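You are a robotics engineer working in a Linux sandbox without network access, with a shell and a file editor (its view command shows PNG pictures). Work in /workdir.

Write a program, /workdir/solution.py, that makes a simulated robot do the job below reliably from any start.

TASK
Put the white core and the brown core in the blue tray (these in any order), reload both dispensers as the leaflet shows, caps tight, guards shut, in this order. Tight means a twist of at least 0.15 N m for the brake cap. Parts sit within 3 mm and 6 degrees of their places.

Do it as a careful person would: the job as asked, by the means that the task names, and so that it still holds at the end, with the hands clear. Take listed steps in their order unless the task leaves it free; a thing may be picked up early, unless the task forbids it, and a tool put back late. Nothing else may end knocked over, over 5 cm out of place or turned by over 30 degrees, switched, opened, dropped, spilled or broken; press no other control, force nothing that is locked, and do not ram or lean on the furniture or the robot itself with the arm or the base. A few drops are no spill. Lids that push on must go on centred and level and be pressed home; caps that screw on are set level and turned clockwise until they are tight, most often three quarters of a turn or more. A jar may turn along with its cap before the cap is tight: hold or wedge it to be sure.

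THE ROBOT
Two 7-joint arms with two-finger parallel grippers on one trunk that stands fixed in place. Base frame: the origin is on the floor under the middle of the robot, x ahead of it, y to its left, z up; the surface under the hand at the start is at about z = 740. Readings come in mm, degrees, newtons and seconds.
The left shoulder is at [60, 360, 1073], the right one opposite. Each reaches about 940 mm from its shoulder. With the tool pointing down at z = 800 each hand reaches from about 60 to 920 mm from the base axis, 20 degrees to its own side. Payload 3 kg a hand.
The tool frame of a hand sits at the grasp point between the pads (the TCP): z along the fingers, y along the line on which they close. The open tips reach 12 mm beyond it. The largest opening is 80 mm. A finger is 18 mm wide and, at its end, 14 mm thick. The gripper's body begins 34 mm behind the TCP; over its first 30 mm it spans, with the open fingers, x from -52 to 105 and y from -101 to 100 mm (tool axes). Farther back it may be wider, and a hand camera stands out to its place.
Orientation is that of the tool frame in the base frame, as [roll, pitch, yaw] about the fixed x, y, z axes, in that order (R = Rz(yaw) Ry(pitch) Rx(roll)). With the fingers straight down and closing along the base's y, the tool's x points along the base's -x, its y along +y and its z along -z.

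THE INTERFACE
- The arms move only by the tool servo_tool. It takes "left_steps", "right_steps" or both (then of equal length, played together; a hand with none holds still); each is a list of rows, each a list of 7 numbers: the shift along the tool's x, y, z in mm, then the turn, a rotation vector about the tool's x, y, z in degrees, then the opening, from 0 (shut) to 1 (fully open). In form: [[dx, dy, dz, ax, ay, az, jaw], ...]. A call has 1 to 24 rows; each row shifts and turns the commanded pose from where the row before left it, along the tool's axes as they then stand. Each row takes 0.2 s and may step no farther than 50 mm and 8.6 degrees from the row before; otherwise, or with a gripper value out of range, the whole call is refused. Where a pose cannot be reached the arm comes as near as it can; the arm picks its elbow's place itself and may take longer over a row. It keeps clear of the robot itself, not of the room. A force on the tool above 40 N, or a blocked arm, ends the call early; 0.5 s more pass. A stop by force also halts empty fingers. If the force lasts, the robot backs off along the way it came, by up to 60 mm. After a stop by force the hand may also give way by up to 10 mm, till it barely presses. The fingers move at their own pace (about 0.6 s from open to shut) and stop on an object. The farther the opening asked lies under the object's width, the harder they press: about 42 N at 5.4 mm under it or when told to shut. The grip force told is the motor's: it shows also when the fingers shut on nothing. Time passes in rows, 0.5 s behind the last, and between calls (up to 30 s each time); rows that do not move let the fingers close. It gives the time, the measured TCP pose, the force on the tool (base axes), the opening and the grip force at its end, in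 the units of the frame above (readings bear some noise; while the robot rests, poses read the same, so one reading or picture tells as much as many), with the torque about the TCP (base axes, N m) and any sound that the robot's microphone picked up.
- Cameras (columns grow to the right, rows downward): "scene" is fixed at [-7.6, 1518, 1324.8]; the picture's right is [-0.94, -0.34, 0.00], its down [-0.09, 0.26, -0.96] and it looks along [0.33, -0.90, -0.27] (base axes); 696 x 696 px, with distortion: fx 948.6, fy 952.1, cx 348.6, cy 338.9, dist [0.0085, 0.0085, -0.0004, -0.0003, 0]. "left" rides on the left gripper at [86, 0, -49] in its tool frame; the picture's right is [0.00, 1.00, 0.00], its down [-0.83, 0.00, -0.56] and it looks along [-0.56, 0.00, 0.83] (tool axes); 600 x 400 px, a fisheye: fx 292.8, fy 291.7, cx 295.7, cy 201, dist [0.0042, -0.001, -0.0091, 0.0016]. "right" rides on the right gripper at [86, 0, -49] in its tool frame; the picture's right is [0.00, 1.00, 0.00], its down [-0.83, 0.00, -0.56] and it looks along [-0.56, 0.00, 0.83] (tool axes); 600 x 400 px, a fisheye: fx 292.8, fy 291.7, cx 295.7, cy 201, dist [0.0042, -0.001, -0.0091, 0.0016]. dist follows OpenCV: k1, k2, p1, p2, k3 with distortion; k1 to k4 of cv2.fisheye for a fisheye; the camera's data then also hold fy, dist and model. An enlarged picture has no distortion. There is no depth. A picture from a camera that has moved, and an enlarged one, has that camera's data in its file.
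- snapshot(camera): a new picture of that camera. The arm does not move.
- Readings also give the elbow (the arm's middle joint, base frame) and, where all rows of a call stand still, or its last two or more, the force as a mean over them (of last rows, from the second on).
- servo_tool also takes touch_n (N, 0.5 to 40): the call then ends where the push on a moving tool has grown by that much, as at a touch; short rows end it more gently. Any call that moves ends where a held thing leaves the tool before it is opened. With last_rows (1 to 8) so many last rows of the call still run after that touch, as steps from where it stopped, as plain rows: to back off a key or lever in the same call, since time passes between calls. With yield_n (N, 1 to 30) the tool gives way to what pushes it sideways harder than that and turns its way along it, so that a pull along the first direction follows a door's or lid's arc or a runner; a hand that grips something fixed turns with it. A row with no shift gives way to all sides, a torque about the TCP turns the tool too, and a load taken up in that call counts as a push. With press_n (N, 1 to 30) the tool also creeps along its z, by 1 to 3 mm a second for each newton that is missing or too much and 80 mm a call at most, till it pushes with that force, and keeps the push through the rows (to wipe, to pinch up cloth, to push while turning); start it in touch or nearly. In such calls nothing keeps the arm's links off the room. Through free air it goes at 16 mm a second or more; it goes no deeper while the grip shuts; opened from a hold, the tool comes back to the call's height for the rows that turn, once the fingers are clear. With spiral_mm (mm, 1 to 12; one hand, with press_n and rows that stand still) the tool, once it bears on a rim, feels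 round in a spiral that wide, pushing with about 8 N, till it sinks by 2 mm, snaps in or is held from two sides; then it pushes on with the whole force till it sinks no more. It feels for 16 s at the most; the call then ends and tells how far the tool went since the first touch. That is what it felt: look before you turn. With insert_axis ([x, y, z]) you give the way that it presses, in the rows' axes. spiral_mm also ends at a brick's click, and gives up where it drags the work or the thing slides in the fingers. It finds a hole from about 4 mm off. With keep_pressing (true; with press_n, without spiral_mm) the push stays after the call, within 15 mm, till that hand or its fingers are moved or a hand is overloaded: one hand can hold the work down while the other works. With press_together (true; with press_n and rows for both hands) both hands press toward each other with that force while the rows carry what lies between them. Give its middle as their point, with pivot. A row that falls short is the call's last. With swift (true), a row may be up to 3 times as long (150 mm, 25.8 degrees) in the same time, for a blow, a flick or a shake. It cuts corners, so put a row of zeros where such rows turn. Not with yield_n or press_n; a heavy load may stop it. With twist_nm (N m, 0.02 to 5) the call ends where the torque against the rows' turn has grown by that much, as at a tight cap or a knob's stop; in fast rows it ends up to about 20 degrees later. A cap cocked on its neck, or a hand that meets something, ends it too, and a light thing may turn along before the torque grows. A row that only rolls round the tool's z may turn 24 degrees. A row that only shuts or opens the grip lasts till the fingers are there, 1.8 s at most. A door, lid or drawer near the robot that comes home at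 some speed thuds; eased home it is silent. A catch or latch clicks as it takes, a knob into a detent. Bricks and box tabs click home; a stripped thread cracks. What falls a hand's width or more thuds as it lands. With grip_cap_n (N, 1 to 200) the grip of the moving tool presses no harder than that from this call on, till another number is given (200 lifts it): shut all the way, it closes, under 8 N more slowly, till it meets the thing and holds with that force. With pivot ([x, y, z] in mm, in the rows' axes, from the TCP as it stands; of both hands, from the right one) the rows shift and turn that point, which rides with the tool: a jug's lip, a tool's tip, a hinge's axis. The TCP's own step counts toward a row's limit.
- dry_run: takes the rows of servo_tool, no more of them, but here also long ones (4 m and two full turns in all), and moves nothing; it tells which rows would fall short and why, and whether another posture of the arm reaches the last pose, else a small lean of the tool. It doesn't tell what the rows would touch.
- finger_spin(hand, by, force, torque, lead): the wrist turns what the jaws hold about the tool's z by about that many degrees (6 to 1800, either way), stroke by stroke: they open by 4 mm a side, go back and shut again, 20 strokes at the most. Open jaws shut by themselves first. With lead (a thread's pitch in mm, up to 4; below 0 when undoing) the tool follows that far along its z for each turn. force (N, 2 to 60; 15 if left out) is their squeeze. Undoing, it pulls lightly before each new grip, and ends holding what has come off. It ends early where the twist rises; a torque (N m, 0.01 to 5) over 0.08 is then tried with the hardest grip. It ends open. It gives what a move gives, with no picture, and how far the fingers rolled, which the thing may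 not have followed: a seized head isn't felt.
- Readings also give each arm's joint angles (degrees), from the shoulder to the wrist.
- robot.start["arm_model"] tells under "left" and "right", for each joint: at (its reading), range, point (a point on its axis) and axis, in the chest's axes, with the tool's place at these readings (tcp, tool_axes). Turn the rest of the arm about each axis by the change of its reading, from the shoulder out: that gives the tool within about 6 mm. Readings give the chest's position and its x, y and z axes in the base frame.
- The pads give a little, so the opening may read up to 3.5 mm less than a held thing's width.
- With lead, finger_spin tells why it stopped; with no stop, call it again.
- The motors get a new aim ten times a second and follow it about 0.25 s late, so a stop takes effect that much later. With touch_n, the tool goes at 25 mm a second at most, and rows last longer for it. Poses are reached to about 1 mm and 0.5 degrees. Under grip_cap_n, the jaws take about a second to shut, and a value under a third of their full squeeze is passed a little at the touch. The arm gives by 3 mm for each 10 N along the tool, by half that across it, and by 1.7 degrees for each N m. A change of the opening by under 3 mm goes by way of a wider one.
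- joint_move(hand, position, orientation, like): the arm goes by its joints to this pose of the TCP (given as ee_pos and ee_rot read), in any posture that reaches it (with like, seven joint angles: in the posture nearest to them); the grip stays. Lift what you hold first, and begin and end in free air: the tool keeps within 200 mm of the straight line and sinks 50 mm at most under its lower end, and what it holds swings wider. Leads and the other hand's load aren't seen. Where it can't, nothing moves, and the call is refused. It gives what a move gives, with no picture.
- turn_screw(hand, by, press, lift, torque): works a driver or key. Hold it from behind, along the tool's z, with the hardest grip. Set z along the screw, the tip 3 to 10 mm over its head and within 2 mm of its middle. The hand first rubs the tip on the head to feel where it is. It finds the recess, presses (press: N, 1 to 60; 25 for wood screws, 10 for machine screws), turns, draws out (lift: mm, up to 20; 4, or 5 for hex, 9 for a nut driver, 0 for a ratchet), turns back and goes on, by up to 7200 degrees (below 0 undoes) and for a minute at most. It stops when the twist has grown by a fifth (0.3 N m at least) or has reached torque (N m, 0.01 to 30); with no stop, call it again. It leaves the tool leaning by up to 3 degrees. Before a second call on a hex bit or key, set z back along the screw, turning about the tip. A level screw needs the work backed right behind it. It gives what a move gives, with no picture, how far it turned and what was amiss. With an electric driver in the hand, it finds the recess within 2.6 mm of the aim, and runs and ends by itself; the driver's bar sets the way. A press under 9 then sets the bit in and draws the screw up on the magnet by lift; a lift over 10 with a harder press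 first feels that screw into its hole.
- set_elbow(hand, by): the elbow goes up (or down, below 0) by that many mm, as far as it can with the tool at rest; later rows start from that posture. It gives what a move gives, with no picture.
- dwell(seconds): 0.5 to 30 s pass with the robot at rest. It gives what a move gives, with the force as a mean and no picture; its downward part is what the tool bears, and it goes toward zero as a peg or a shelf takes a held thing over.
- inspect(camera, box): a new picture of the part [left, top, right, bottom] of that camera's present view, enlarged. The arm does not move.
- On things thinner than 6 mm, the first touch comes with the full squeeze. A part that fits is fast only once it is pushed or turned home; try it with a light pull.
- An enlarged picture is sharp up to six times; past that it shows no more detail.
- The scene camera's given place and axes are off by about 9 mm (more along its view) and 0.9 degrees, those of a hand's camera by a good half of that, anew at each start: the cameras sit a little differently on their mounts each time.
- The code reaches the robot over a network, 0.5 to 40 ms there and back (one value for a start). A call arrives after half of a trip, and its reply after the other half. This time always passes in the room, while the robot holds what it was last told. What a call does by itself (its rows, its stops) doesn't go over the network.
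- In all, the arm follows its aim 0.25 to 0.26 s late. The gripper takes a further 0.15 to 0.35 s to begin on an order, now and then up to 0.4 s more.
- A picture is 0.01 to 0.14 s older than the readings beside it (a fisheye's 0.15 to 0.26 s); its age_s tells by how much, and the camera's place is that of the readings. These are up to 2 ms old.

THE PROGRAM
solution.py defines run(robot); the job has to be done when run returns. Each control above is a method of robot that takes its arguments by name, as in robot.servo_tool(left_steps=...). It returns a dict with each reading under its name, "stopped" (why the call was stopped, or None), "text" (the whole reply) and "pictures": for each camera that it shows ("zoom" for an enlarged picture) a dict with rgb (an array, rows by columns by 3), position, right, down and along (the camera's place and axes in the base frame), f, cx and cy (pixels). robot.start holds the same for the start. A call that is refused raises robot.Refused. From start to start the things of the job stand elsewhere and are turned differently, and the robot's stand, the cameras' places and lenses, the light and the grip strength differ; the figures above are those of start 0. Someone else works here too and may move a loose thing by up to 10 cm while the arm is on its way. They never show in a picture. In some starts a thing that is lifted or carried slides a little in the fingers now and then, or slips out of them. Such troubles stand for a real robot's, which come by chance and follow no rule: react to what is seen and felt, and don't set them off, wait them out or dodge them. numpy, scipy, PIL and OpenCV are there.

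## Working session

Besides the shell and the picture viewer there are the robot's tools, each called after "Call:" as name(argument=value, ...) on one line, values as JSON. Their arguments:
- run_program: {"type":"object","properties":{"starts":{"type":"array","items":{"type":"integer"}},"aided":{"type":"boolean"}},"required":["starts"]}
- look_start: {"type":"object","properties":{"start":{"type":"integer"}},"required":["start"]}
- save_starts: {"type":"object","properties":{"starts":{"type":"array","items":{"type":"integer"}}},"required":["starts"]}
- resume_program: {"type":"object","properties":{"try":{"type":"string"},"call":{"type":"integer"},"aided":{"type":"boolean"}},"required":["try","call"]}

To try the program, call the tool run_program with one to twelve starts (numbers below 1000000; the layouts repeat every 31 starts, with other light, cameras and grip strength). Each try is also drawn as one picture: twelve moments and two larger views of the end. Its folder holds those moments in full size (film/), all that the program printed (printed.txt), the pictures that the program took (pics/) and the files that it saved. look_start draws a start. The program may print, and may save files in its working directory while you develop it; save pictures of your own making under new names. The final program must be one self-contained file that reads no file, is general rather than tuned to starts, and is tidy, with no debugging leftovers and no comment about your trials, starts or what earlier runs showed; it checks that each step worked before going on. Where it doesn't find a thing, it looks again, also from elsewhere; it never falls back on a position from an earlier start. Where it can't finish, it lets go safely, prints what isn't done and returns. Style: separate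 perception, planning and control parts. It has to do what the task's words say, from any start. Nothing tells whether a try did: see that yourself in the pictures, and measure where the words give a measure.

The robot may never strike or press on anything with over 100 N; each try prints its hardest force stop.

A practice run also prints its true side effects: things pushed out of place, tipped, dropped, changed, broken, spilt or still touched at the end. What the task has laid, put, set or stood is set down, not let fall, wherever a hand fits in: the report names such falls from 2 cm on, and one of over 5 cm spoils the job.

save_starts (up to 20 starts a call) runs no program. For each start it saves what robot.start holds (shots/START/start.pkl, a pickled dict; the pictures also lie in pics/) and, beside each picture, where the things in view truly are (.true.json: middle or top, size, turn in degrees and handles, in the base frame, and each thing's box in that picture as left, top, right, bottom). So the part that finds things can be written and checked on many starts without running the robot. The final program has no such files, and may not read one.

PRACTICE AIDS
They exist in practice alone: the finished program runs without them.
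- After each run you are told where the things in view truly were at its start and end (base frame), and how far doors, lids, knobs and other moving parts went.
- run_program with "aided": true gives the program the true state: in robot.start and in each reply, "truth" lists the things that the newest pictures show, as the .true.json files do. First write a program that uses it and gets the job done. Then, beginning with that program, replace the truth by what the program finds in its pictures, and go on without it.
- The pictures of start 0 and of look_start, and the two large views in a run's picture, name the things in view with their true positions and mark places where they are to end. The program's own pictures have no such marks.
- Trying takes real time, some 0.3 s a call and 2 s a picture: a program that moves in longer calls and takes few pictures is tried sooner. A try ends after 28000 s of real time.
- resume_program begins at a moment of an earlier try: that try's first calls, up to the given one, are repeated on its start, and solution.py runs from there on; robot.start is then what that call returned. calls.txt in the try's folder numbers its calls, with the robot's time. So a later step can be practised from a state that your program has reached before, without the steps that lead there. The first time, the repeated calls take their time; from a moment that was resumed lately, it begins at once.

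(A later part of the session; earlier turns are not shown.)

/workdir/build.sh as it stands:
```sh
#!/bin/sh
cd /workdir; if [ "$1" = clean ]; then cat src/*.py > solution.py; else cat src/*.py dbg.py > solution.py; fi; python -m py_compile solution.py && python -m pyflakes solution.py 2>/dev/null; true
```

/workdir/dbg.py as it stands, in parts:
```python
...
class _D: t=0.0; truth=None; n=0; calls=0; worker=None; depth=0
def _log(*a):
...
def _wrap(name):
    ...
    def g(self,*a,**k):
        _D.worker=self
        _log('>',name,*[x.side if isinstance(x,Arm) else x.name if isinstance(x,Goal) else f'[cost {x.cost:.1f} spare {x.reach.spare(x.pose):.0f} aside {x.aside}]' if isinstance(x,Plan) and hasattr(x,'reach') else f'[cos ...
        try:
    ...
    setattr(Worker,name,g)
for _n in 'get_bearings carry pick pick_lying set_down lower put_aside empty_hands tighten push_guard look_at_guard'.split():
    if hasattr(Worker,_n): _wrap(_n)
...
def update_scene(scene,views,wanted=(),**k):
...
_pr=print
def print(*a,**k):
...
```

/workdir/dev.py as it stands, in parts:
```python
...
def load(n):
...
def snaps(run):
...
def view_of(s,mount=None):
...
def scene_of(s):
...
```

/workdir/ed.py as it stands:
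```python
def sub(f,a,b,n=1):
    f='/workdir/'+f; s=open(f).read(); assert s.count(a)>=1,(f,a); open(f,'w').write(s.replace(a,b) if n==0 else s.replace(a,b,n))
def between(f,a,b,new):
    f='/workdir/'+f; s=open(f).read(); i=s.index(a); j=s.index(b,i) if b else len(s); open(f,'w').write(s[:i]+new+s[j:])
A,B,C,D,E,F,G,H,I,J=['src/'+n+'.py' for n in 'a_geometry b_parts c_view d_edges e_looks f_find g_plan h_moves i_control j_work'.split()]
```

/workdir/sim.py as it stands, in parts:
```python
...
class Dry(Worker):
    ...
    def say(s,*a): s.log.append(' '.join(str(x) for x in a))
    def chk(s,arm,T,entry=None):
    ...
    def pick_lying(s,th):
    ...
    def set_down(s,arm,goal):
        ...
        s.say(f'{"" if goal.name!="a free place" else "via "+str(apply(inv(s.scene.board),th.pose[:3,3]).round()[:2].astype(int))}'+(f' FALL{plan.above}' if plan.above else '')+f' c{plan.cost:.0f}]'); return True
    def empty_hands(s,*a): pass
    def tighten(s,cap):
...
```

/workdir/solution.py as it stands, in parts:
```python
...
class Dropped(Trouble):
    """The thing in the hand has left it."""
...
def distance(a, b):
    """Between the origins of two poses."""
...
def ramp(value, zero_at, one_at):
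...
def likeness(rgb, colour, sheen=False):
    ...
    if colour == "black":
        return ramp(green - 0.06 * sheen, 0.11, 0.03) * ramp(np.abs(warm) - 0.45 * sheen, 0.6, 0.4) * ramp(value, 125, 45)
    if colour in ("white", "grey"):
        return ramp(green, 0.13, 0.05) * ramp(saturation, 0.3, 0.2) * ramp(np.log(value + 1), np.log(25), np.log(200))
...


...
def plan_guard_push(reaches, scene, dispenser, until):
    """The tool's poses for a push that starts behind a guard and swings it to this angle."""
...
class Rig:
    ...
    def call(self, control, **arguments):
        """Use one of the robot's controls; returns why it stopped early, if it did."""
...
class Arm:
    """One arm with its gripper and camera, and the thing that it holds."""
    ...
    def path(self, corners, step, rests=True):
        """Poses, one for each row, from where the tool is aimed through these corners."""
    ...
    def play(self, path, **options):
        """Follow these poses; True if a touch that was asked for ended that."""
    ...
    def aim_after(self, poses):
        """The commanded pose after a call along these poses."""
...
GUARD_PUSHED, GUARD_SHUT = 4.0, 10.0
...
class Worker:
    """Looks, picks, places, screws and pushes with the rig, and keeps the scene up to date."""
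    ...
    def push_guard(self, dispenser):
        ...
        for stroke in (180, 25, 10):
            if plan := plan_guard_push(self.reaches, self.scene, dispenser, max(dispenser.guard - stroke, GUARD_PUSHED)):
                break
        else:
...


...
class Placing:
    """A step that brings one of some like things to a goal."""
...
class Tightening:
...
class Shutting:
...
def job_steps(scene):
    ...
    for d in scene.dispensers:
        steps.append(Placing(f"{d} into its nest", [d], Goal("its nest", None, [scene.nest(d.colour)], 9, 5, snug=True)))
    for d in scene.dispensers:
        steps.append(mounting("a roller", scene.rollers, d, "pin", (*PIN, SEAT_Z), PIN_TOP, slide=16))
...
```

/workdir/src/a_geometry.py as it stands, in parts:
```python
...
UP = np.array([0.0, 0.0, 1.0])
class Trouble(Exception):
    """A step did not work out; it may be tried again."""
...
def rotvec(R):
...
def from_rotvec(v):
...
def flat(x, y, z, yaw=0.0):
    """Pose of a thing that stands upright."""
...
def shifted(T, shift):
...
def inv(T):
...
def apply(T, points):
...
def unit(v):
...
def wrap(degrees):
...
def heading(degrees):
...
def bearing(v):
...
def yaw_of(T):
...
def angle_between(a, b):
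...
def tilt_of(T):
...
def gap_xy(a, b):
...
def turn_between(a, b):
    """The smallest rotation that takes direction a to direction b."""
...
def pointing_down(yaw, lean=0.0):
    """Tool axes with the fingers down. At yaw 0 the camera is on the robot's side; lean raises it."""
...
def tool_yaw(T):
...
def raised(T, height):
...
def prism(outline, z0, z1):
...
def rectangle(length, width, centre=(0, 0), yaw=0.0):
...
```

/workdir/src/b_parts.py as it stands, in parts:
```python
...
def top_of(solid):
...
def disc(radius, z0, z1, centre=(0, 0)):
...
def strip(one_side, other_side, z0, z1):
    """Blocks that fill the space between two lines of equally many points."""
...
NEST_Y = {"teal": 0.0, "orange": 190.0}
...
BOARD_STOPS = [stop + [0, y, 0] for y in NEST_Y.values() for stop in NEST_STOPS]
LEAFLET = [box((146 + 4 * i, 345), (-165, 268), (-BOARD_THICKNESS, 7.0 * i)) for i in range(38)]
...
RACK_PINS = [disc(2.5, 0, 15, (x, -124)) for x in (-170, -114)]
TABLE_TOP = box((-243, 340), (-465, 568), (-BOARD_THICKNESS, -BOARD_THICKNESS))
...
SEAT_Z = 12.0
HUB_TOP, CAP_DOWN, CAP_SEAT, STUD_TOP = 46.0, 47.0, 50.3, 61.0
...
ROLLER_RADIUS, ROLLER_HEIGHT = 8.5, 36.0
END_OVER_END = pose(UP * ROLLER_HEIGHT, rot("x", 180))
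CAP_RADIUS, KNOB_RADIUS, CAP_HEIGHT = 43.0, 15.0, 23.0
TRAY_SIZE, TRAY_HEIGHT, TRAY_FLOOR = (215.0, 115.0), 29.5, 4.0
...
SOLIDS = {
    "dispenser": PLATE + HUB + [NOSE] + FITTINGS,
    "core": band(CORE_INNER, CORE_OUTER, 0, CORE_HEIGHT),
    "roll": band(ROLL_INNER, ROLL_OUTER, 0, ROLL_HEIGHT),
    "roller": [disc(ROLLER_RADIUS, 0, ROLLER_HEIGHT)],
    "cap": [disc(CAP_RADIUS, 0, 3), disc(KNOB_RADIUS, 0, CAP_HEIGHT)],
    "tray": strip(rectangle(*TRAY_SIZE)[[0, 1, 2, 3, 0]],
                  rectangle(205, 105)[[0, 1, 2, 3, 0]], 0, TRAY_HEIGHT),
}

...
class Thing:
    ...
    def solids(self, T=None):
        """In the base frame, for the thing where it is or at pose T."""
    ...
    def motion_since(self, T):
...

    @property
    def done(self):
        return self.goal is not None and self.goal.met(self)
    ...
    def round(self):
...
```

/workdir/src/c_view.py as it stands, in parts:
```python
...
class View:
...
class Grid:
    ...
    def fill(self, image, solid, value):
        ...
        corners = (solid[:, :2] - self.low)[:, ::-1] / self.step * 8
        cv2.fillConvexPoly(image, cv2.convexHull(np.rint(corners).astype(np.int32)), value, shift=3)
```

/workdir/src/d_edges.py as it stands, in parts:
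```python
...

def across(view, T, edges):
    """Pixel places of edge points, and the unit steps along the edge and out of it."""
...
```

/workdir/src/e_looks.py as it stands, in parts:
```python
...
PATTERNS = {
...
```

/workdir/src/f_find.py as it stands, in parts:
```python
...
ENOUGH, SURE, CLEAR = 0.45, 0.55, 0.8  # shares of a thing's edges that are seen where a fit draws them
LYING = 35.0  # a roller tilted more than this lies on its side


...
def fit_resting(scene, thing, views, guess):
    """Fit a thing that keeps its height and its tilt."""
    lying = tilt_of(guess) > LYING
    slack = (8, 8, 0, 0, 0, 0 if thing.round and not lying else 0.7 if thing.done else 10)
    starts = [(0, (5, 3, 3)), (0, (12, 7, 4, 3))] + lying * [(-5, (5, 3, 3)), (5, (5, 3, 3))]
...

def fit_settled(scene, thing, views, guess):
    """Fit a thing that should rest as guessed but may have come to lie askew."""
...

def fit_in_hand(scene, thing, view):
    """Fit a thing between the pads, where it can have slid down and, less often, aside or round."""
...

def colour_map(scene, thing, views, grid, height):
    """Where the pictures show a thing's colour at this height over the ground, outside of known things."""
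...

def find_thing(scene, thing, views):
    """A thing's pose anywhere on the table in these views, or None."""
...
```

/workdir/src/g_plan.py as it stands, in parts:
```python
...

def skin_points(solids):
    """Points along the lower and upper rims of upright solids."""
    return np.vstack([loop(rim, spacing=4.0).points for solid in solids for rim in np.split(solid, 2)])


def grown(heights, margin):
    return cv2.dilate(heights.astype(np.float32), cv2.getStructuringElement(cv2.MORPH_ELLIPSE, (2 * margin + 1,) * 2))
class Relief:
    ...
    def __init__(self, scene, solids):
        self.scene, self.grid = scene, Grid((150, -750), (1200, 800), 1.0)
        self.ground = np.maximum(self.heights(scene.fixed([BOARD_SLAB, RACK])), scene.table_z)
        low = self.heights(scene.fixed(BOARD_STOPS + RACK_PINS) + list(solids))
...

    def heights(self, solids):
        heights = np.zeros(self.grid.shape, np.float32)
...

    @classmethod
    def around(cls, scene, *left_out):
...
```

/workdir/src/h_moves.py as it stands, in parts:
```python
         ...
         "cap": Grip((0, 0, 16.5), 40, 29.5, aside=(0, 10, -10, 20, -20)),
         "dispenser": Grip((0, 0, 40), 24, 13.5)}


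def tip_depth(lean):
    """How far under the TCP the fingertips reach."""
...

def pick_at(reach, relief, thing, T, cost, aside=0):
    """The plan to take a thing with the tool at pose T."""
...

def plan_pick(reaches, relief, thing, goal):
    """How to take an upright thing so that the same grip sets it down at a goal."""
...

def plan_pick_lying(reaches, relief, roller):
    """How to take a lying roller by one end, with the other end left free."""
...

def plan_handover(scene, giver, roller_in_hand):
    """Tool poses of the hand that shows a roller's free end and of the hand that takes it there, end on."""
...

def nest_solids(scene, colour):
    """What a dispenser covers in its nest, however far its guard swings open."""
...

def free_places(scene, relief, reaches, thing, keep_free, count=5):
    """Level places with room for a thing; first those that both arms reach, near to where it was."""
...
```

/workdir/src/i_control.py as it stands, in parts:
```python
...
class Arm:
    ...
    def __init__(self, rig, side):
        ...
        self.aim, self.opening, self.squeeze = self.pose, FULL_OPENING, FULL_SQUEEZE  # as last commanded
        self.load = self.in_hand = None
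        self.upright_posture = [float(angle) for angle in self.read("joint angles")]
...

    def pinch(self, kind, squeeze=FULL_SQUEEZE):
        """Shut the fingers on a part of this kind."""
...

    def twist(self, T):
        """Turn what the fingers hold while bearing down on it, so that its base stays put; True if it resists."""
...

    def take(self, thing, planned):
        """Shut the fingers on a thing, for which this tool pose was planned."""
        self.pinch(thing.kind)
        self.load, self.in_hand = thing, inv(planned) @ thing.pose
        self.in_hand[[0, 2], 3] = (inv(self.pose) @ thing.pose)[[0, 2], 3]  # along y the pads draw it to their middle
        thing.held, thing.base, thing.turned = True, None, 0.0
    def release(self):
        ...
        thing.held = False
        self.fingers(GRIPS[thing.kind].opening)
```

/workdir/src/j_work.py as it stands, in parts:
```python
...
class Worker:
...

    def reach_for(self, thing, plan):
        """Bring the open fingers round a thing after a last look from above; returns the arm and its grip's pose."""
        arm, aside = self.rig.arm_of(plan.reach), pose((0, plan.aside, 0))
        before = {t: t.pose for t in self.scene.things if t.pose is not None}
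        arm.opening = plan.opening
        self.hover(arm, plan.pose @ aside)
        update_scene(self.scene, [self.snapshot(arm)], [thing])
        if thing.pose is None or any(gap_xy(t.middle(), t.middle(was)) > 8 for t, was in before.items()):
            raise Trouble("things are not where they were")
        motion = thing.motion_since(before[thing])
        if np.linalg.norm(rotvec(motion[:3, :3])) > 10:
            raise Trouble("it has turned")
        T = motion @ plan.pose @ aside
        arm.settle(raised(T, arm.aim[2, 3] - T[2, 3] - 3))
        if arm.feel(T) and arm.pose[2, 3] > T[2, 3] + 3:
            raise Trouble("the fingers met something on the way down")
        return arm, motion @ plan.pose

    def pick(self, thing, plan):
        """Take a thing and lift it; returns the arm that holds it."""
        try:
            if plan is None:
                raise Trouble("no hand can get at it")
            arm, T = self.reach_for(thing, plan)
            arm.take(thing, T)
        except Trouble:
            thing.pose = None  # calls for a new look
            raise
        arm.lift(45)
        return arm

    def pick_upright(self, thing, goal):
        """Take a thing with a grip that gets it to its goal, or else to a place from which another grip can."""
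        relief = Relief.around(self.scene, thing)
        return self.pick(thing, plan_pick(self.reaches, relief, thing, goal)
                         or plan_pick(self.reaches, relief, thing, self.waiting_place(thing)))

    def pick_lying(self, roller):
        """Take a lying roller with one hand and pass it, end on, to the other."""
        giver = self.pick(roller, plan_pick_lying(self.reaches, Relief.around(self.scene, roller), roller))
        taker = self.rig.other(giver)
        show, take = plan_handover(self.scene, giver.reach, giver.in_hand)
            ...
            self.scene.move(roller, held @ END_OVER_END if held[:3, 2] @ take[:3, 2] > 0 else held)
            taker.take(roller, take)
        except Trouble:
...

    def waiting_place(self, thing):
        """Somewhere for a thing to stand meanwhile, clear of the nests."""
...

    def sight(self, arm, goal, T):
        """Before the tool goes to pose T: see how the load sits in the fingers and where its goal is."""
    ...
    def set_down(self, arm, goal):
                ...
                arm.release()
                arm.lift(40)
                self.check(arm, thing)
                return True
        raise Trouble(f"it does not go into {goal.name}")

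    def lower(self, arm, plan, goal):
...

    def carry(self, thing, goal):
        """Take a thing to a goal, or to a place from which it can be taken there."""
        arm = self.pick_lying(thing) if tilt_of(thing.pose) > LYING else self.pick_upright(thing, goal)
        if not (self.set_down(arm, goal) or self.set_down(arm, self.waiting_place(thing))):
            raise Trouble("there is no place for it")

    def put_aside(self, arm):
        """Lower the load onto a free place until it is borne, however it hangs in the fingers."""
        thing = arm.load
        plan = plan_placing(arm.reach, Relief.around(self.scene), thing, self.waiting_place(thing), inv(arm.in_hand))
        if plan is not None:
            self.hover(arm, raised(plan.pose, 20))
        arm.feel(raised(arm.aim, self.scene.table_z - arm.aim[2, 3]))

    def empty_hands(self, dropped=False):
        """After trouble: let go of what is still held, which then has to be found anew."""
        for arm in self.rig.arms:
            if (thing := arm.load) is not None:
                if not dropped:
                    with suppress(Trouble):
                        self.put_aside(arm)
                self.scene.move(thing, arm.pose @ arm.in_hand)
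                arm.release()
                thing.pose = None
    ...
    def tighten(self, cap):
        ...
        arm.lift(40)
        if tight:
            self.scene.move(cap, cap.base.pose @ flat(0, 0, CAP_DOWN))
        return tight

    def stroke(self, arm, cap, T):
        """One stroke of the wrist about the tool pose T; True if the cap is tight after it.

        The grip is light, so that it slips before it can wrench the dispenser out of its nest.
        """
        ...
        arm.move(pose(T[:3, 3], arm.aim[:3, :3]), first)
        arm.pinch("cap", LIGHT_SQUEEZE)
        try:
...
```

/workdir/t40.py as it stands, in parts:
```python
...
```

```bash
cd /workdir && cat t28.py t11.py | head -60; for r in 6 8 16 18; do echo == $r; grep -n "DROP" runs/037_start$r/log.txt | cut -c1-150; done; n=$(grep -n DROP runs/037_start16/log.txt | tail -1 | cut -d: -f1); tail -n +$n runs/037_start16/log.txt | grep -v " \. [LR] " | cut -c1-220 | head -40
```

```text
from dev import *
import re
def snap_before(run,call):
    L=open(f'runs/{run}/log.txt').read().split('\n')
    return int([re.search(r'snap (\d+)',l)[1] for l in L if 'snap' in l and int(l.split('#')[1].split()[0])<=call][-1])
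if __name__=='__main__':
  ims=[]
  for run,call in (('030_start4',211),('030_start1',187),('030_start10',199),('030_start10',191)):
    s=snaps(run)[snap_before(run,call)]; v=view_of(s); sc=scene_of(s)
    th=min((t for t in sc.rollers if t.pose is not None),key=lambda t:distance(t.pose,s['T']))
    f=fit_resting(sc,th,[v],th.pose); print(f.share,f.count,colour_share([v],th,th.pose,sc.covers(th,th.pose)))
    ims.append(crop(v,model_of(sc,th,th.pose),th.pose,th.middle(),45,300))
  cv2.imwrite('v/a.png',np.hstack(ims))
from dev import *
import time
def truth_scene(n):
    """scene from the truth of a saved start"""
    st=pickle.load(open(f'shots/{n}/start.pkl','rb'))
    tr={}
    for f in glob.glob(f'shots/{n}/pics/*.true.json'):
        j=json.load(open(f)); j=j if isinstance(j,list) else j.get('things',j)
        for t in j:
            c=t.get('centre',t.get('top')); tr[(t['name'],round(c[0]),round(c[1]))]=t
    return st,list(tr.values())
if __name__=='__main__':
    for n in range(31):
        st,tr=truth_scene(n); P=true_poses(tr)
        print(n,{k:len(v) for k,v in P.items() if len(v)!=(2 if k[0:2] in('gr','bl') and k!='blue tray' else 1)},len(P),[(t['centre'],t['yaw'],t['tilt']) for t in tr if t['name']=='pressure roller' and t['tilt']>5],[t['centre'] for t in tr if t['name']=='leaflet'])
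== 6
69: 128.7 #64     DROP the white core [489.8 235.  850.5]
== 8
97: 168.9 #85     DROP the brown core [ 559.8 -265.2  807.1]
124: 205.8 #105    DROP the brown core [ 737.7 -282.   864.9]
== 16
188: 271.0 #149    DROP the teal dispenser [ 547.4 -291.2  798. ]
357: 478.2 #269    DROP the red roll [632.1 -27.2 898.4]
== 18
134: 204.5 #108    DROP the black roller [ 492.1 -107.7  848.5]
 478.2 #269    DROP the red roll [632.1 -27.2 898.4]
 482.0 #271    ! set_down Dropped emulated drop of the red roll
 482.0 #271   ! carry Dropped emulated drop of the red roll
 482.0 #271  PRINT Trouble: emulated drop of the red roll
 482.0 #271  > empty_hands True
 488.2 #275  snap 48 left
 493.3 #278  snap 49 left
 498.4 #281  snap 50 left
 498.4 #281  guard the teal dispenser 70.3
 498.4 #281  see the red roll: [593.7  -2.7 772.3] yaw 2.4 tilt 23.0 | err [ 3.3 -2.4 -3.6] true tilt 35 
 498.4 #281  > carry the red roll its place on the hub
 498.4 #281   > pick the red roll [cost 4.6 spare 41 aside 0]
 510.7 #285    snap 51 right
 510.7 #285    see the red roll: NONE 
 510.7 #285    ! pick Trouble things are not where they were
 510.7 #285   ! carry Trouble things are not where they were
 510.7 #285  PRINT Trouble: things are not where they were
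 510.7 #285  > empty_hands False
 522.9 #290  snap 52 left
 528.1 #293  snap 53 left
 533.3 #296  snap 54 left
 533.3 #296  guard the teal dispenser 70.3
 533.3 #296  see the red roll: [593.8  -2.4 773.1] yaw 4.2 tilt 23.0 | err [ 3.3 -2.3 -2.8] true tilt 35 
 533.3 #296  > carry the red roll its place on the hub
 533.3 #296   > pick the red roll [cost 4.6 spare 42 aside 0]
 545.8 #300    snap 55 right
 545.8 #300    see the red roll: NONE 
 545.8 #300    ! pick Trouble things are not where they were
 545.8 #300   ! carry Trouble things are not where they were
 545.8 #300  PRINT Trouble: things are not where they were
 545.8 #300  > empty_hands False
 558.5 #305  snap 56 left
 563.6 #308  snap 57 left
 569.4 #311  snap 58 left
 569.4 #311  guard the teal dispenser 70.3
 569.4 #311  see the red roll: [593.3  -2.  773.4] yaw 6.9 tilt 22.8 | err [ 2.9 -2.  -2.5] true tilt 35 
 569.4 #311  > carry the red roll its place on the hub
 569.4 #311   > pick the red roll [cost 4.6 spare 45 aside 0]
 586.3 #316    snap 59 right
 586.3 #316    see the red roll: NONE 
```

```bash
cd /workdir && cp -r src src_0400 && cat > e50.py <<'E'
from ed import *
# --- parts
sub(B,'''    "tray": strip(rectangle(*TRAY_SIZE)[[0, 1, 2, 3, 0]],
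                  rectangle(205, 105)[[0, 1, 2, 3, 0]], 0, TRAY_HEIGHT),
''','''    "tray": [prism(rectangle(205, 105), 0, TRAY_FLOOR)]
    + strip(rectangle(*TRAY_SIZE)[[0, 1, 2, 3, 0]], rectangle(205, 105)[[0, 1, 2, 3, 0]], 0, TRAY_HEIGHT),
''')
sub(B,'''END_OVER_END =''','''LYING = 35.0  # a roller tilted more than this lies on its side
END_OVER_END =''')
sub(B,'''    @property
    def done(self):''','''    def lies(self, T=None):
        return self.kind == "roller" and tilt_of(self.pose if T is None else T) > LYING

    @property
    def done(self):''')
sub(F,'''LYING = 35.0  # a roller tilted more than this lies on its side
''','')
# --- grid heights, skin points
sub(C,'''value, shift=3)

''' if False else '''        cv2.fillConvexPoly(image, cv2.convexHull(np.rint(corners).astype(np.int32)), value, shift=3)
''','''        cv2.fillConvexPoly(image, cv2.convexHull(np.rint(corners).astype(np.int32)), value, shift=3)

    def heights(self, solids):
        """For each cell, the top of the highest solid over it, or 0."""
        heights = np.zeros(self.shape, np.float32)
        for solid in sorted(solids, key=top_of):
            self.fill(heights, solid, top_of(solid))
        return heights

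''')
between(G,'    def heights(self, solids):','    @classmethod','')
sub(G,'self.heights(','self.grid.heights(',0)
between(G,'def skin_points','def grown','')
sub(D,'def across(view','''def skin_points(solids):
    """Points along the lower and upper rims of upright solids."""
    return np.vstack([loop(rim, spacing=4.0).points for solid in solids for rim in np.split(solid, 2)])


def across(view''')
# --- perception
sub(F,'''    lying = tilt_of(guess) > LYING
    slack''','''    lying = thing.lies(guess)
    slack''')
between(F,'def fit_settled','def fit_in_hand','''def lowest_pose(scene, thing, T):
    """How a thing would come to rest, on whatever stands there, with its middle over where it is at pose T."""
    middle = thing.middle(T)
    grid = Grid(middle - 130, middle + 130, 1.5)
    under = [solid for t in scene.others(thing) if not t.held for solid in t.solids()] + scene.fixed(BOARD_STOPS + RACK_PINS)
    heights = np.maximum(grid.heights(under), scene.ground(grid.points(0)))
    foot = PATTERNS[thing.kind][0].inside * [1, 1, 0]
    skin = np.vstack([skin_points(SOLIDS[thing.kind]), foot])
    options = []
    for tilt, way in product(range(0, 53, 4), range(0, 360, 15)):
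        tilted = pose(middle, from_rotvec(tilt * heading(way))) @ shifted(T, -middle)
        points = apply(tilted, skin)
        options.append(raised(tilted, (heights[grid.cells(points)] - points[:, 2]).max()))
    return min(options, key=lambda P: thing.middle(P)[2])


def fit_settled(scene, thing, views, guess):
    """Fit a thing that should rest as guessed but may have come to lie askew or on top of something."""
    def starts():
        if resting.share > 0.1:
            yield resting.pose
        for T in (guess, resting.pose) if not thing.done else ():
            lowest = lowest_pose(scene, thing, T)
            if thing.middle(lowest)[2] > thing.middle(T)[2] + 2:
                yield lowest

    resting = fit_resting(scene, thing, views, guess)
    if resting.share > CLEAR or (thing.kind == "roller" and not thing.lies(guess)):
        return resting
    askew = best_of(fit_thing(scene, thing, views, start, (8, 8, 5, 6, 6, 6), reaches)
                    for start in starts() for reaches in ((5, 4, 3), (12, 8, 6, 4, 3)))
    if askew.pose is None or (thing.done and thing.middle(askew.pose)[2] < thing.middle(guess)[2] - 1.5):
        return resting
    return plainer(resting, askew)


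''')
E
python e50.py && cat > t42.py <<'E'
from t40 import *
import time
def truth_of(s,th):
    N={'dispenser':'{} hand dispenser','core':'{} core','roll':'{} refill roll','cap':'brake cap','roller':'pressure roller'}
    return [t for t in s['truth'] or [] if t['name']==N[th.kind].format(th.colour)]
for run in sys.argv[1:]:
    S=snaps(run); L=open(f'runs/{run}/log.txt').read().split('\n')
    for k,i in enumerate([i for i,l in enumerate(L) if 'DROP' in l]):
        idx=after_drop(run,k)[:3]; sc=scene_of(S[idx[0]]); views=[view_of(S[j]) for j in idx]
        lost=[t for t in sc.things if t.pose is None]
        if not lost: continue
        th=lost[0]; t0=time.time(); T=find_thing(sc,th,views)
        tr=[t for j in idx for t in truth_of(S[j],th)]
        if T is None: print(run,th,'NONE',[(t['centre'],t['tilt']) for t in tr][:2]); continue
        p=apply(T,{'dispenser':(44.2,0,30),'cap':(0,0,11.5),'roll':(0,0,17.5)}.get(th.kind,(0,0,18))); t=min(tr,key=lambda t:gap_xy(t['centre'],p))
        f=fit_thing(sc,th,views,T,(1,1,1,1,1,1),(3,))
        print(run,th,'err',p-t['centre'],'tilt',round(tilt_of(T)),t['tilt'],'share',round(f.share,2),round(time.time()-t0,1),'s')
E
export OMP_NUM_THREADS=1 OPENBLAS_NUM_THREADS=1; python t42.py 037_start{6,8,11,12,13,15,16,18}
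```

```text
037_start6 the white core err [0.55 0.43 0.4 ] tilt 32 32 share 0.87 1.8 s
037_start8 the brown core err [0.37 0.28 0.1 ] tilt 0 0 share 0.99 0.4 s
037_start8 the brown core err [-0.55  0.61  0.44] tilt 31 32 share 0.92 2.5 s
037_start11 the white core err [-0.08 -0.21 -0.45] tilt 0 0 share 0.98 3.0 s
037_start12 the white core err [-0.03  0.45  0.13] tilt 6 6 share 0.99 2.2 s
037_start12 the white core err [0.54 0.53 0.23] tilt 0 0 share 0.99 2.1 s
037_start12 the grey cap err [-0.34 -0.42  0.53] tilt 0 0 share 1.0 0.4 s
037_start13 the black roller err [ 0.01 -0.07 -0.26] tilt 0 0 share 0.95 0.9 s
037_start13 the red roll err [ 0.16  0.23 -1.2 ] tilt 3 3 share 0.94 1.1 s
037_start13 the red roll err [ 0.5  -0.52 -0.82] tilt 36 36 share 0.98 1.4 s
037_start13 the yellow roll err [0.12 0.22 0.24] tilt 0 0 share 0.95 0.5 s
037_start15 the white core err [ 0.43 -0.28  0.56] tilt 0 0 share 0.9 1.7 s
037_start15 the teal dispenser err [-0.76  0.66 -0.49] tilt 5 5 share 0.86 1.7 s
037_start15 the teal dispenser err [-0.57  0.62 -1.01] tilt 6 6 share 0.86 1.7 s
037_start15 the black roller err [-0.36  0.09  0.36] tilt 0 0 share 0.93 0.9 s
037_start16 the teal dispenser err [-0.39  0.94  0.02] tilt 0 0 share 0.8 1.2 s
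037_start16 the red roll err [ 0.62 -0.49 -0.77] tilt 35 35 share 0.98 1.5 s
037_start18 the black roller err [0.11 0.12 0.62] tilt 90 90 share 0.94 1.4 s
```

```bash
cd /workdir && cat > e51.py <<'E'
from ed import *
# --- second pass for things lying on others
between(F,'def colour_map','def find_thing','''def colour_map(scene, thing, views, grid, height, known):
    """Where the pictures show a thing's colour at this height over the ground, outside of some known things."""
    points = grid.points(0)
    points[..., 2] = scene.ground(points) + height
    solids = [solid for t in known for solid in t.solids()] + scene.fixed(BOARD_STOPS)
    total, weights = np.zeros(grid.shape), np.zeros(grid.shape)
    for view in views:
        pixels, sight = view.project(points), view.eye - points
        steepness = 2 if thing.kind == "roller" else 8
        weight = unit(sight)[..., 2] ** steepness * (300 / np.linalg.norm(sight, axis=-1)) ** 2
        weight *= view.overlooks(points) & (view.sample(pixels, view.mask(solids)) == 0)
        total += weight * view.sample(pixels, likeness(view.smooth, thing.colour).astype(np.float32))
        weights += weight
    return total / (weights + 0.02) * ~scene.over(LEAFLET[0], points)


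def guesses(scene, thing, views):
    """Rough poses at which a thing may be: in its usual seats, on the bare table, or on top of something."""
    if thing.kind == "core":
        yield from (raised(d.pose, SEAT_Z) for d in scene.dispensers if d.pose is not None)
    yield from thing.goal.places(scene, thing) if thing.goal else ()
    corners = apply(scene.board, TABLE_TOP)
    grid = Grid(corners.min(0) - 60, corners.max(0) + 60, 2.0)
    on_table = scene.over(TABLE_TOP, grid.points(0))
    twins = [t for t in scene.others(thing) if t.colour == thing.colour]
    searches = [scene.others(thing)] + [twins] * (thing.last_pose is not None)
    for known, pattern in product(searches, PATTERNS[thing.kind]):
        evidence = colour_map(scene, thing, views, grid, np.median(pattern.inside[:, 2]), known)
        score, yaws = match(evidence, grid, pattern.inside, pattern.outside, pattern.yaws)
        best = peaks(score * on_table, yaws, grid, 0, 5, 0.6 * thing.radius + 10)
        yield from (raised(T, scene.ground(T[:3, 3])) @ pattern.resting
                    for value, T in best if value > max(0.06, best[0][0] / 2.5))


''')
# --- grips
sub(H,'''         "dispenser": Grip((0, 0, 40), 24, 13.5)}
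''','''         "dispenser": Grip((0, 0, 40), 24, 13.5)}
BY_ITS_ENDS = Grip((0, 0, ROLLER_HEIGHT / 2), 46, 35)  # a lying roller that has no room for a finger at its side
RUN_IN = 28.0  # how far the fingers come in along a leaning thing's axis
''')
between(H,'def pick_at','def plan_pick(','''def pick_at(reach, relief, thing, T, cost, aside=0, grip=None):
    """The plan to take a thing with the tool at pose T."""
    grip = grip or GRIPS[thing.kind]
    opening, last = grip.opening + 2 * abs(aside), T @ pose((0, aside, 0))
    way_in = [last] if thing.lies() or tilt_of(thing.pose) < 3 else [shifted(last, RUN_IN * thing.pose[:3, 2]), last]
    cost += max(pose_cost(reach, relief, corner, opening) for corner in way_in) + abs(aside) / 2
    return Plan(cost=cost, reach=reach, pose=T, way_in=way_in, opening=opening, grip=grip)


''')
between(H,'def plan_pick_lying','def plan_handover','''def low_pick(reach, relief, roller, T, cost, grip):
    """The plan to take a lying roller with the tool as near to pose T as what is under the fingertips allows."""
    hand = apply(T, hand_points(grip.opening))
    rise = max(0.0, relief.lift_needed(hand, relief.maps[min(MARGINS)]) + 1.2)
    return pick_at(reach, relief, roller, raised(T, rise), cost + rise, grip=grip) if rise < 6 else None


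def plan_pick_lying(reaches, relief, roller):
    """How to take a lying roller by one end, with the other end left free."""
    plans = []
    for reach, sign, offset, extra in product(reaches, (1, -1), (13, 10, 7, 4, 0), (0, 10, -10, 20)):
        free_end = sign * roller.pose[:3, 2]
        R = pointing_down(bearing(free_end), angle_between(free_end, UP) - 90 + extra)
        T = pose(roller.middle() - offset * free_end - 3 * R[:, 2], R)
        plans.append(low_pick(reach, relief, roller, T, 13 - offset + abs(extra) / 2, GRIPS["roller"]))
    return cheapest(plans)


def plan_pick_by_ends(reaches, relief, roller):
    """How to take a lying roller between its two ends."""
    plans = []
    for reach, sign, offset, lean in product(reaches, (1, -1), (0, 4, -4, 7, -7), LEANS):
        axis = sign * roller.pose[:3, 2]
        R = pointing_down(bearing(axis) - 90, lean)
        R = turn_between(R[:, 1], axis) @ R
        T = pose(roller.middle() + offset * R[:, 0] - 3 * R[:, 2], R)
        plans.append(low_pick(reach, relief, roller, T, abs(offset) / 2 + (lean / 12) ** 2, BY_ITS_ENDS))
    return cheapest(plans)


''')
sub(H,'''def nest_solids''','''def plan_centring(reach, dispenser, T):
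    """The tool's pose, at the height of T, at which a pinch on the cap draws a dispenser to the middle of its nest."""
    nest = dispenser.goal.seats[0]
    return max((pose((*nest[:2, 3], T[2, 3]), pointing_down(yaw_of(nest) + turn)) for turn in (90, -90)),
               key=lambda across: -abs(wrap(tool_yaw(across) - reach.middle_yaw(across))))


def nest_solids''')
# --- control
sub(I,'self.load = self.in_hand = None','self.load = self.in_hand = self.grip = None')
between(I,'    def pinch(','    def twist(','''    def pinch(self, grip, squeeze=FULL_SQUEEZE):
        opening = self.opening
        self.fingers(0.0, squeeze)
        if abs(self.width - grip.width) > 3.5:
            self.fingers(opening)
            raise Trouble("the fingers did not shut on it")

''')
sub(I,'''    def take(self, thing, planned):
        """Shut the fingers on a thing, for which this tool pose was planned."""
        self.pinch(thing.kind)
        self.load, self.in_hand = thing, inv(planned) @ thing.pose
''','''    def take(self, thing, planned, grip):
        """Shut the fingers on a thing, for which this tool pose was planned."""
        self.pinch(grip)
        self.load, self.in_hand, self.grip = thing, inv(planned) @ thing.pose, grip
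''')
sub(I,'self.fingers(GRIPS[thing.kind].opening)','self.fingers(self.grip.opening)')
# --- work
between(J,'    def reach_for','        taker = self.rig.other(giver)','''    def reach_for(self, thing, plan):
        """Bring the open fingers round a thing after a last look from above; returns the arm and its grip's pose."""
        arm = self.rig.arm_of(plan.reach)
        before = {t: t.pose for t in self.scene.things if t.pose is not None}
        arm.opening = plan.opening
        self.hover(arm, plan.way_in[0])
        update_scene(self.scene, [self.snapshot(arm)], [thing])
        if thing.pose is None or any(gap_xy(t.middle(), t.middle(was)) > 8 for t, was in before.items()):
            raise Trouble("things are not where they were")
        motion = thing.motion_since(before[thing])
        if np.linalg.norm(rotvec(motion[:3, :3])) > 10:
            raise Trouble("it has turned")
        way_in = [motion @ T for T in plan.way_in]
        arm.settle(raised(way_in[0], arm.aim[2, 3] - way_in[0][2, 3] - 3))
        if arm.feel(*way_in) and arm.pose[2, 3] > way_in[-1][2, 3] + 3:
            raise Trouble("the fingers met something on the way down")
        return arm, motion @ plan.pose

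    def pick(self, thing, plan):
        """Take a thing and lift it; returns the arm that holds it."""
        try:
            arm, T = self.reach_for(thing, plan)
            arm.take(thing, T, plan.grip)
        except Trouble:
            thing.pose = None  # calls for a new look
            raise
        arm.lift(45)
        return arm

    def plan_taking(self, thing, goal, *gone):
        """A grip that gets a thing to its goal, or else to a place from which another grip can."""
        relief = Relief.around(self.scene, thing, *gone)
        if thing.lies():
            return plan_pick_lying(self.reaches, relief, thing) or plan_pick_by_ends(self.reaches, relief, thing)
        return (plan_pick(self.reaches, relief, thing, goal)
                or plan_pick(self.reaches, relief, thing, self.waiting_place(thing)))

    def make_room(self, thing, goal):
        """Move a neighbour away that keeps the hands from a thing."""
        around = [apply(pose(thing.middle()), disc(110, 0, 0))]
        for other in loose_neighbours(self.scene, thing):
            place = self.waiting_place(other, around)
            if self.plan_taking(thing, goal, other) and self.plan_taking(other, place):
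                return self.carry(other, place)
        thing.pose = None  # calls for a new look
        raise Trouble("no hand can get at it")

    def hand_over(self, giver):
        """Pass a roller that was taken lying, end on, to the other hand; returns that arm."""
        roller = giver.load
''')
sub(J,'taker.take(roller, take)','taker.take(roller, take, giver.grip)')
between(J,'    def waiting_place','    def sight','''    def waiting_place(self, thing, keep_free=()):
        """Somewhere for a thing to stand meanwhile, clear of the nests and of these solids."""
        nests = [solid for colour in NEST_Y for solid in nest_solids(self.scene, colour)]
        places = free_places(self.scene, Relief.around(self.scene, thing), self.reaches, thing, [*nests, *keep_free])
        return Goal("a free place", None, places, 0.0, 10.0)

''')
between(J,'    def carry','    def empty_hands','''    def carry(self, thing, goal):
        """Take a thing to a goal, or do what brings that nearer."""
        plan = self.plan_taking(thing, goal)
        if plan is None:
            return self.make_room(thing, goal)
        arm = self.pick(thing, plan)
        if plan.grip is BY_ITS_ENDS:
            return self.empty_hands()
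        if thing.lies():
            arm = self.hand_over(arm)
        if not (self.set_down(arm, goal) or self.set_down(arm, self.waiting_place(thing))):
            raise Trouble("there is no place for it")

    def put_aside(self, arm):
        """Lower the load onto a free place until it is borne, however it hangs in the fingers."""
        thing, held = arm.load, arm.pose @ arm.in_hand
        hold = shifted(arm.pose, ROLLER_RADIUS * UP - thing.middle(held)) if thing.lies(held) else inv(arm.in_hand)
        plan = plan_placing(arm.reach, Relief.around(self.scene), thing, self.waiting_place(thing), hold)
        if plan is not None:
            self.hover(arm, raised(plan.pose, 20))
        arm.feel(raised(arm.aim, self.scene.table_z - arm.aim[2, 3]))

''')
sub(J,'''    def empty_hands(self, dropped=False):
        """After trouble: let go''','''    def empty_hands(self, dropped=False):
        """Let go''')
sub(J,'''        arm.lift(40)
        if tight:
            self.scene.move(cap, cap.base.pose @ flat(0, 0, CAP_DOWN))
        return tight
''','''        if tight:
            self.scene.move(cap, cap.base.pose @ flat(0, 0, CAP_DOWN))
            arm.settle(plan_centring(arm.reach, cap.base, T))
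            arm.pinch(plan.grip, LIGHT_SQUEEZE)
            arm.fingers(plan.opening)
        arm.lift(40)
        return tight
''')
sub(J,'arm.pinch("cap", LIGHT_SQUEEZE)','arm.pinch(GRIPS["cap"], LIGHT_SQUEEZE)')
sub(H,'''def free_places''','''def loose_neighbours(scene, thing):
    """The things near to one that may be moved, nearest first."""
    gaps = {t: gap_xy(t.middle(), thing.middle()) - t.radius - thing.radius for t in scene.others(thing)}
    return [t for t in sorted(gaps, key=gaps.get) if gaps[t] < 100 and t.kind in GRIPS and not t.done]


def free_places''')
sub('dbg.py'," aside {x.aside}]"," in {len(x.way_in)} open {x.opening}]")
sub('dbg.py',"pick_lying set_down","hand_over make_room set_down")
E
python e51.py && ./build.sh && grep -n "LYING\|\.aside\|pick_lying\|pick_upright" src/*.py sim.py; awk 'length>120{print FILENAME": "FNR}' src/*.py
```

```text
src/b_parts.py:74:LYING = 35.0  # a roller tilted more than this lies on its side
src/b_parts.py:130:        return self.kind == "roller" and tilt_of(self.pose if T is None else T) > LYING
src/h_moves.py:16:        self.higher, self.aside = higher, aside
src/h_moves.py:86:                          if reach.spare(T) > 0 for aside in GRIPS[thing.kind].aside)
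src/h_moves.py:101:def plan_pick_lying(reaches, relief, roller):
src/j_work.py:176:            return plan_pick_lying(self.reaches, relief, thing) or plan_pick_by_ends(self.reaches, relief, thing)
sim.py:44:        arm=s.rig.arm_of(plan.reach); T=plan.pose; arm.opening=plan.opening; s.chk(arm,T@pose((0,plan.aside,0)))
sim.py:46:        s.say(f'[{arm.side[0].upper()} {th.colour[0]}{th.kind[:3]} l{tilt_of(T@pose(R=rot("x",180))):.0f}'+(f' as{plan.aside}' if plan.aside else '')+(f' sp{plan.reach.spare(T):.0f}' if plan.reach.spare(T)<10 else '')); return arm
sim.py:47:    def pick_lying(s,th):
sim.py:48:        plan=plan_pick_lying(s.reaches,Relief.around(s.scene,th),th); g=s.pick(th,plan); s.say(f'lying {plan.cost:.0f}'); t=s.rig.other(g)
src/e_looks.py: 43
src/f_find.py: 177
src/j_work.py: 372
src/j_work.py: 453
```

```bash
cd /workdir && cat > e52.py <<'E'
from ed import *
between(J,'    def put_aside','    def empty_hands','''    def put_aside(self, arm):
        """Lower the load onto a free place until it is borne: upright if the grip allows, else as it hangs."""
        thing, held = arm.load, arm.pose @ arm.in_hand
        under = np.array([*thing.middle(held)[:2], np.vstack(thing.solids(held))[:, 2].min() - 5])
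        placing = partial(plan_placing, arm.reach, Relief.around(self.scene), thing, self.waiting_place(thing))
        if plan := placing(inv(arm.in_hand)) or placing(shifted(arm.pose, -under)):
            self.hover(arm, raised(plan.pose, 20))
        arm.feel(raised(arm.aim, self.scene.table_z - arm.aim[2, 3]))

''')
sub(F,'''    under = [solid for t in scene.others(thing) if not t.held for solid in t.solids()] + scene.fixed(BOARD_STOPS + RACK_PINS)
    heights = np.maximum(grid.heights(under), scene.ground(grid.points(0)))
    foot = PATTERNS[thing.kind][0].inside * [1, 1, 0]
    skin = np.vstack([skin_points(SOLIDS[thing.kind]), foot])
''','''    under = [solid for t in scene.others(thing) if not t.held for solid in t.solids()]
    heights = np.maximum(grid.heights(under + scene.fixed(BOARD_STOPS + RACK_PINS)), scene.ground(grid.points(0)))
    skin = np.vstack([skin_points(SOLIDS[thing.kind]), PATTERNS[thing.kind][0].inside * [1, 1, 0]])
''')
sub(E,'''        return ramp(green - 0.06 * sheen, 0.11, 0.03) * ramp(np.abs(warm) - 0.45 * sheen, 0.6, 0.4) * ramp(value, 125, 45)
''','''        neutral = ramp(green - 0.06 * sheen, 0.11, 0.03) * ramp(np.abs(warm) - 0.45 * sheen, 0.6, 0.4)
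        return neutral * ramp(value, 125, 45)
''')
sub(J,'''            if plan := plan_guard_push(self.reaches, self.scene, dispenser, max(dispenser.guard - stroke, GUARD_PUSHED)):
''','''            until = max(dispenser.guard - stroke, GUARD_PUSHED)
            if plan := plan_guard_push(self.reaches, self.scene, dispenser, until):
''')
sub(J,'''        steps.append(Placing(f"{d} into its nest", [d], Goal("its nest", None, [scene.nest(d.colour)], 9, 5, snug=True)))
''','''        nest = Goal("its nest", None, [scene.nest(d.colour)], 9, 5, snug=True)
        steps.append(Placing(f"{d} into its nest", [d], nest))
''')
sub('sim.py',"s.chk(arm,T@pose((0,plan.aside,0)))","s.chk(arm,plan.way_in[0])")
sub('sim.py',"(f' as{plan.aside}' if plan.aside else '')","(f' op{plan.opening}' if plan.opening!=plan.grip.opening else '')")
sub('sim.py',"""    def pick_lying(s,th):
        plan=plan_pick_lying(s.reaches,Relief.around(s.scene,th),th); g=s.pick(th,plan); s.say(f'lying {plan.cost:.0f}'); t=s.rig.other(g)""","""    def hand_over(s,g):
        th=g.load; s.say('lying'); t=s.rig.other(g)""")
E
python e52.py && cat > drops2.py <<'E'


# practice only: let go of the load at random moments, often, and skip steps that cannot be mended
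_play=Arm.play
class _R: rng=None; n=Counter(); bad=Counter(); skip=set()
def _dropping(self,path,**o):
    if _R.rng is None: _R.rng=np.random.default_rng(int(abs(self.rig.robot.start['left_ee_pos'][0]*1000+self.rig.robot.start['right_ee_pos'][1]*10))+SEED)
    moving=len(path)>4 and distance(path[0],path[-1])>30
    if self.load is not None and not o and moving and self.opening==0 and self.rig.other(self).load is None and _R.rng.random()<len(path)*(RATE.get(self.load.kind,0.03),0.008,0)[min(2,_R.n[self.load])]:
        _R.n[self.load]+=1
        k=int(_R.rng.integers(2,min(len(path)-1,21))); poses=[self.aim]+path[:k+3]; w=(self.width+5)/80
        rows=[[float(v) for v in (*T[:3,3],*rotvec(T[:3,:3]),0 if i<k else w)] for i,T in enumerate([inv(a)@b for a,b in zip(poses,poses[1:])])]
        _log('DROP',self.load,poses[k][:3,3])
        try: self.rig.call('servo_tool',**{self.side+'_steps':rows})
        finally: self.aim=self.aim_after(poses)
        self.opening=w*80; self.play([self.aim]*3)
        raise Dropped(f'e{self.load}')
    return _play(self,path,**o)
Arm.play=_dropping
SEED=1; RATE={'core':0.015,'dispenser':0.02}
_search=Worker.search
def _s(self,thing):
    if thing in _R.skip: return
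    try: _search(self,thing)
    except Lost: _R.skip.add(thing); _pr('SKIP lost',thing); _log('SKIP',thing); raise Trouble('skipped')
Worker.search=_s
_w=Placing.work; _d=Placing.done
def _work(self,worker):
    try: _w(self,worker)
    except Dropped: raise
    except Trouble:
        _R.bad[self]+=1
        if _R.bad[self]>=4: _R.skip.add(self.thing); _pr('SKIP stuck',self.thing); _log('SKIP',self.thing)
        raise
Placing.work=_work
Placing.done=lambda self: self.thing in _R.skip or self.goal.base in _R.skip or _d(self)
_td=Tightening.done
Tightening.done=lambda self: self.placing.thing in _R.skip or self.placing.goal.base in _R.skip or _td(self)
_sd=Shutting.done
Shutting.done=lambda self: self.dispenser in _R.skip or _sd(self)
_pr2=print
def print(*a,**k):
    if not k and str(a[0]).startswith('Trouble'): return _log('PRINT',*a)
    _pr2(*a,**k)
E
export OMP_NUM_THREADS=1 OPENBLAS_NUM_THREADS=1; python sim.py 0 10 4 2>&1 | cut -c1-600; cat src/*.py dbg.py drops2.py > solution.py; python -m pyflakes solution.py
```

```text
0 [ 643. -135.] [R wcor l10 c0] [R bcor l0 c2] [R tdis l0 c0] [L odis l0 c0] [R brol l0 lying via [-109 249] c0] [R brol l0 c2] [L brol l10 c1] [R rrol l10 c4] [R yrol l10 c4] [L gcap l0 c0] tw-1 sp82 [L gcap l10 c0] tw+1 sp69 g-1 c0 g-1 c1 17
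10 [693.  15.] [L wcor l0 via [-167 171] c0] [R wcor l0 c0] [R bcor l0 c2] [R brol l0 via [-103  99] c0] [R tdis l0 c0] [L odis l0 c1] [L brol l10 c2] [R brol l0 lying c2] [L rrol l10 c4] [L yrol l10 c4] [L gcap l0 c0] tw+1 sp67 [L gcap l20 c0] tw+1 sp96 g-1 c2 g+1 c1 15
4 [543. -85.] [L wcor l10 via [-57 351] c0] [R wcor l0 c0] [R bcor l0 c2] [R tdis l0 c0] [L odis l25 c0] [R brol l0 c2] [L brol l0 c2] [L rrol l10 c4] [R yrol l10 c4] [L gcap l0 c0] tw-1 sp65 [L gcap l20 c0] tw+1 sp68 g-1 c0 g+1 c0 17
python3.13: No module named pyflakes
```

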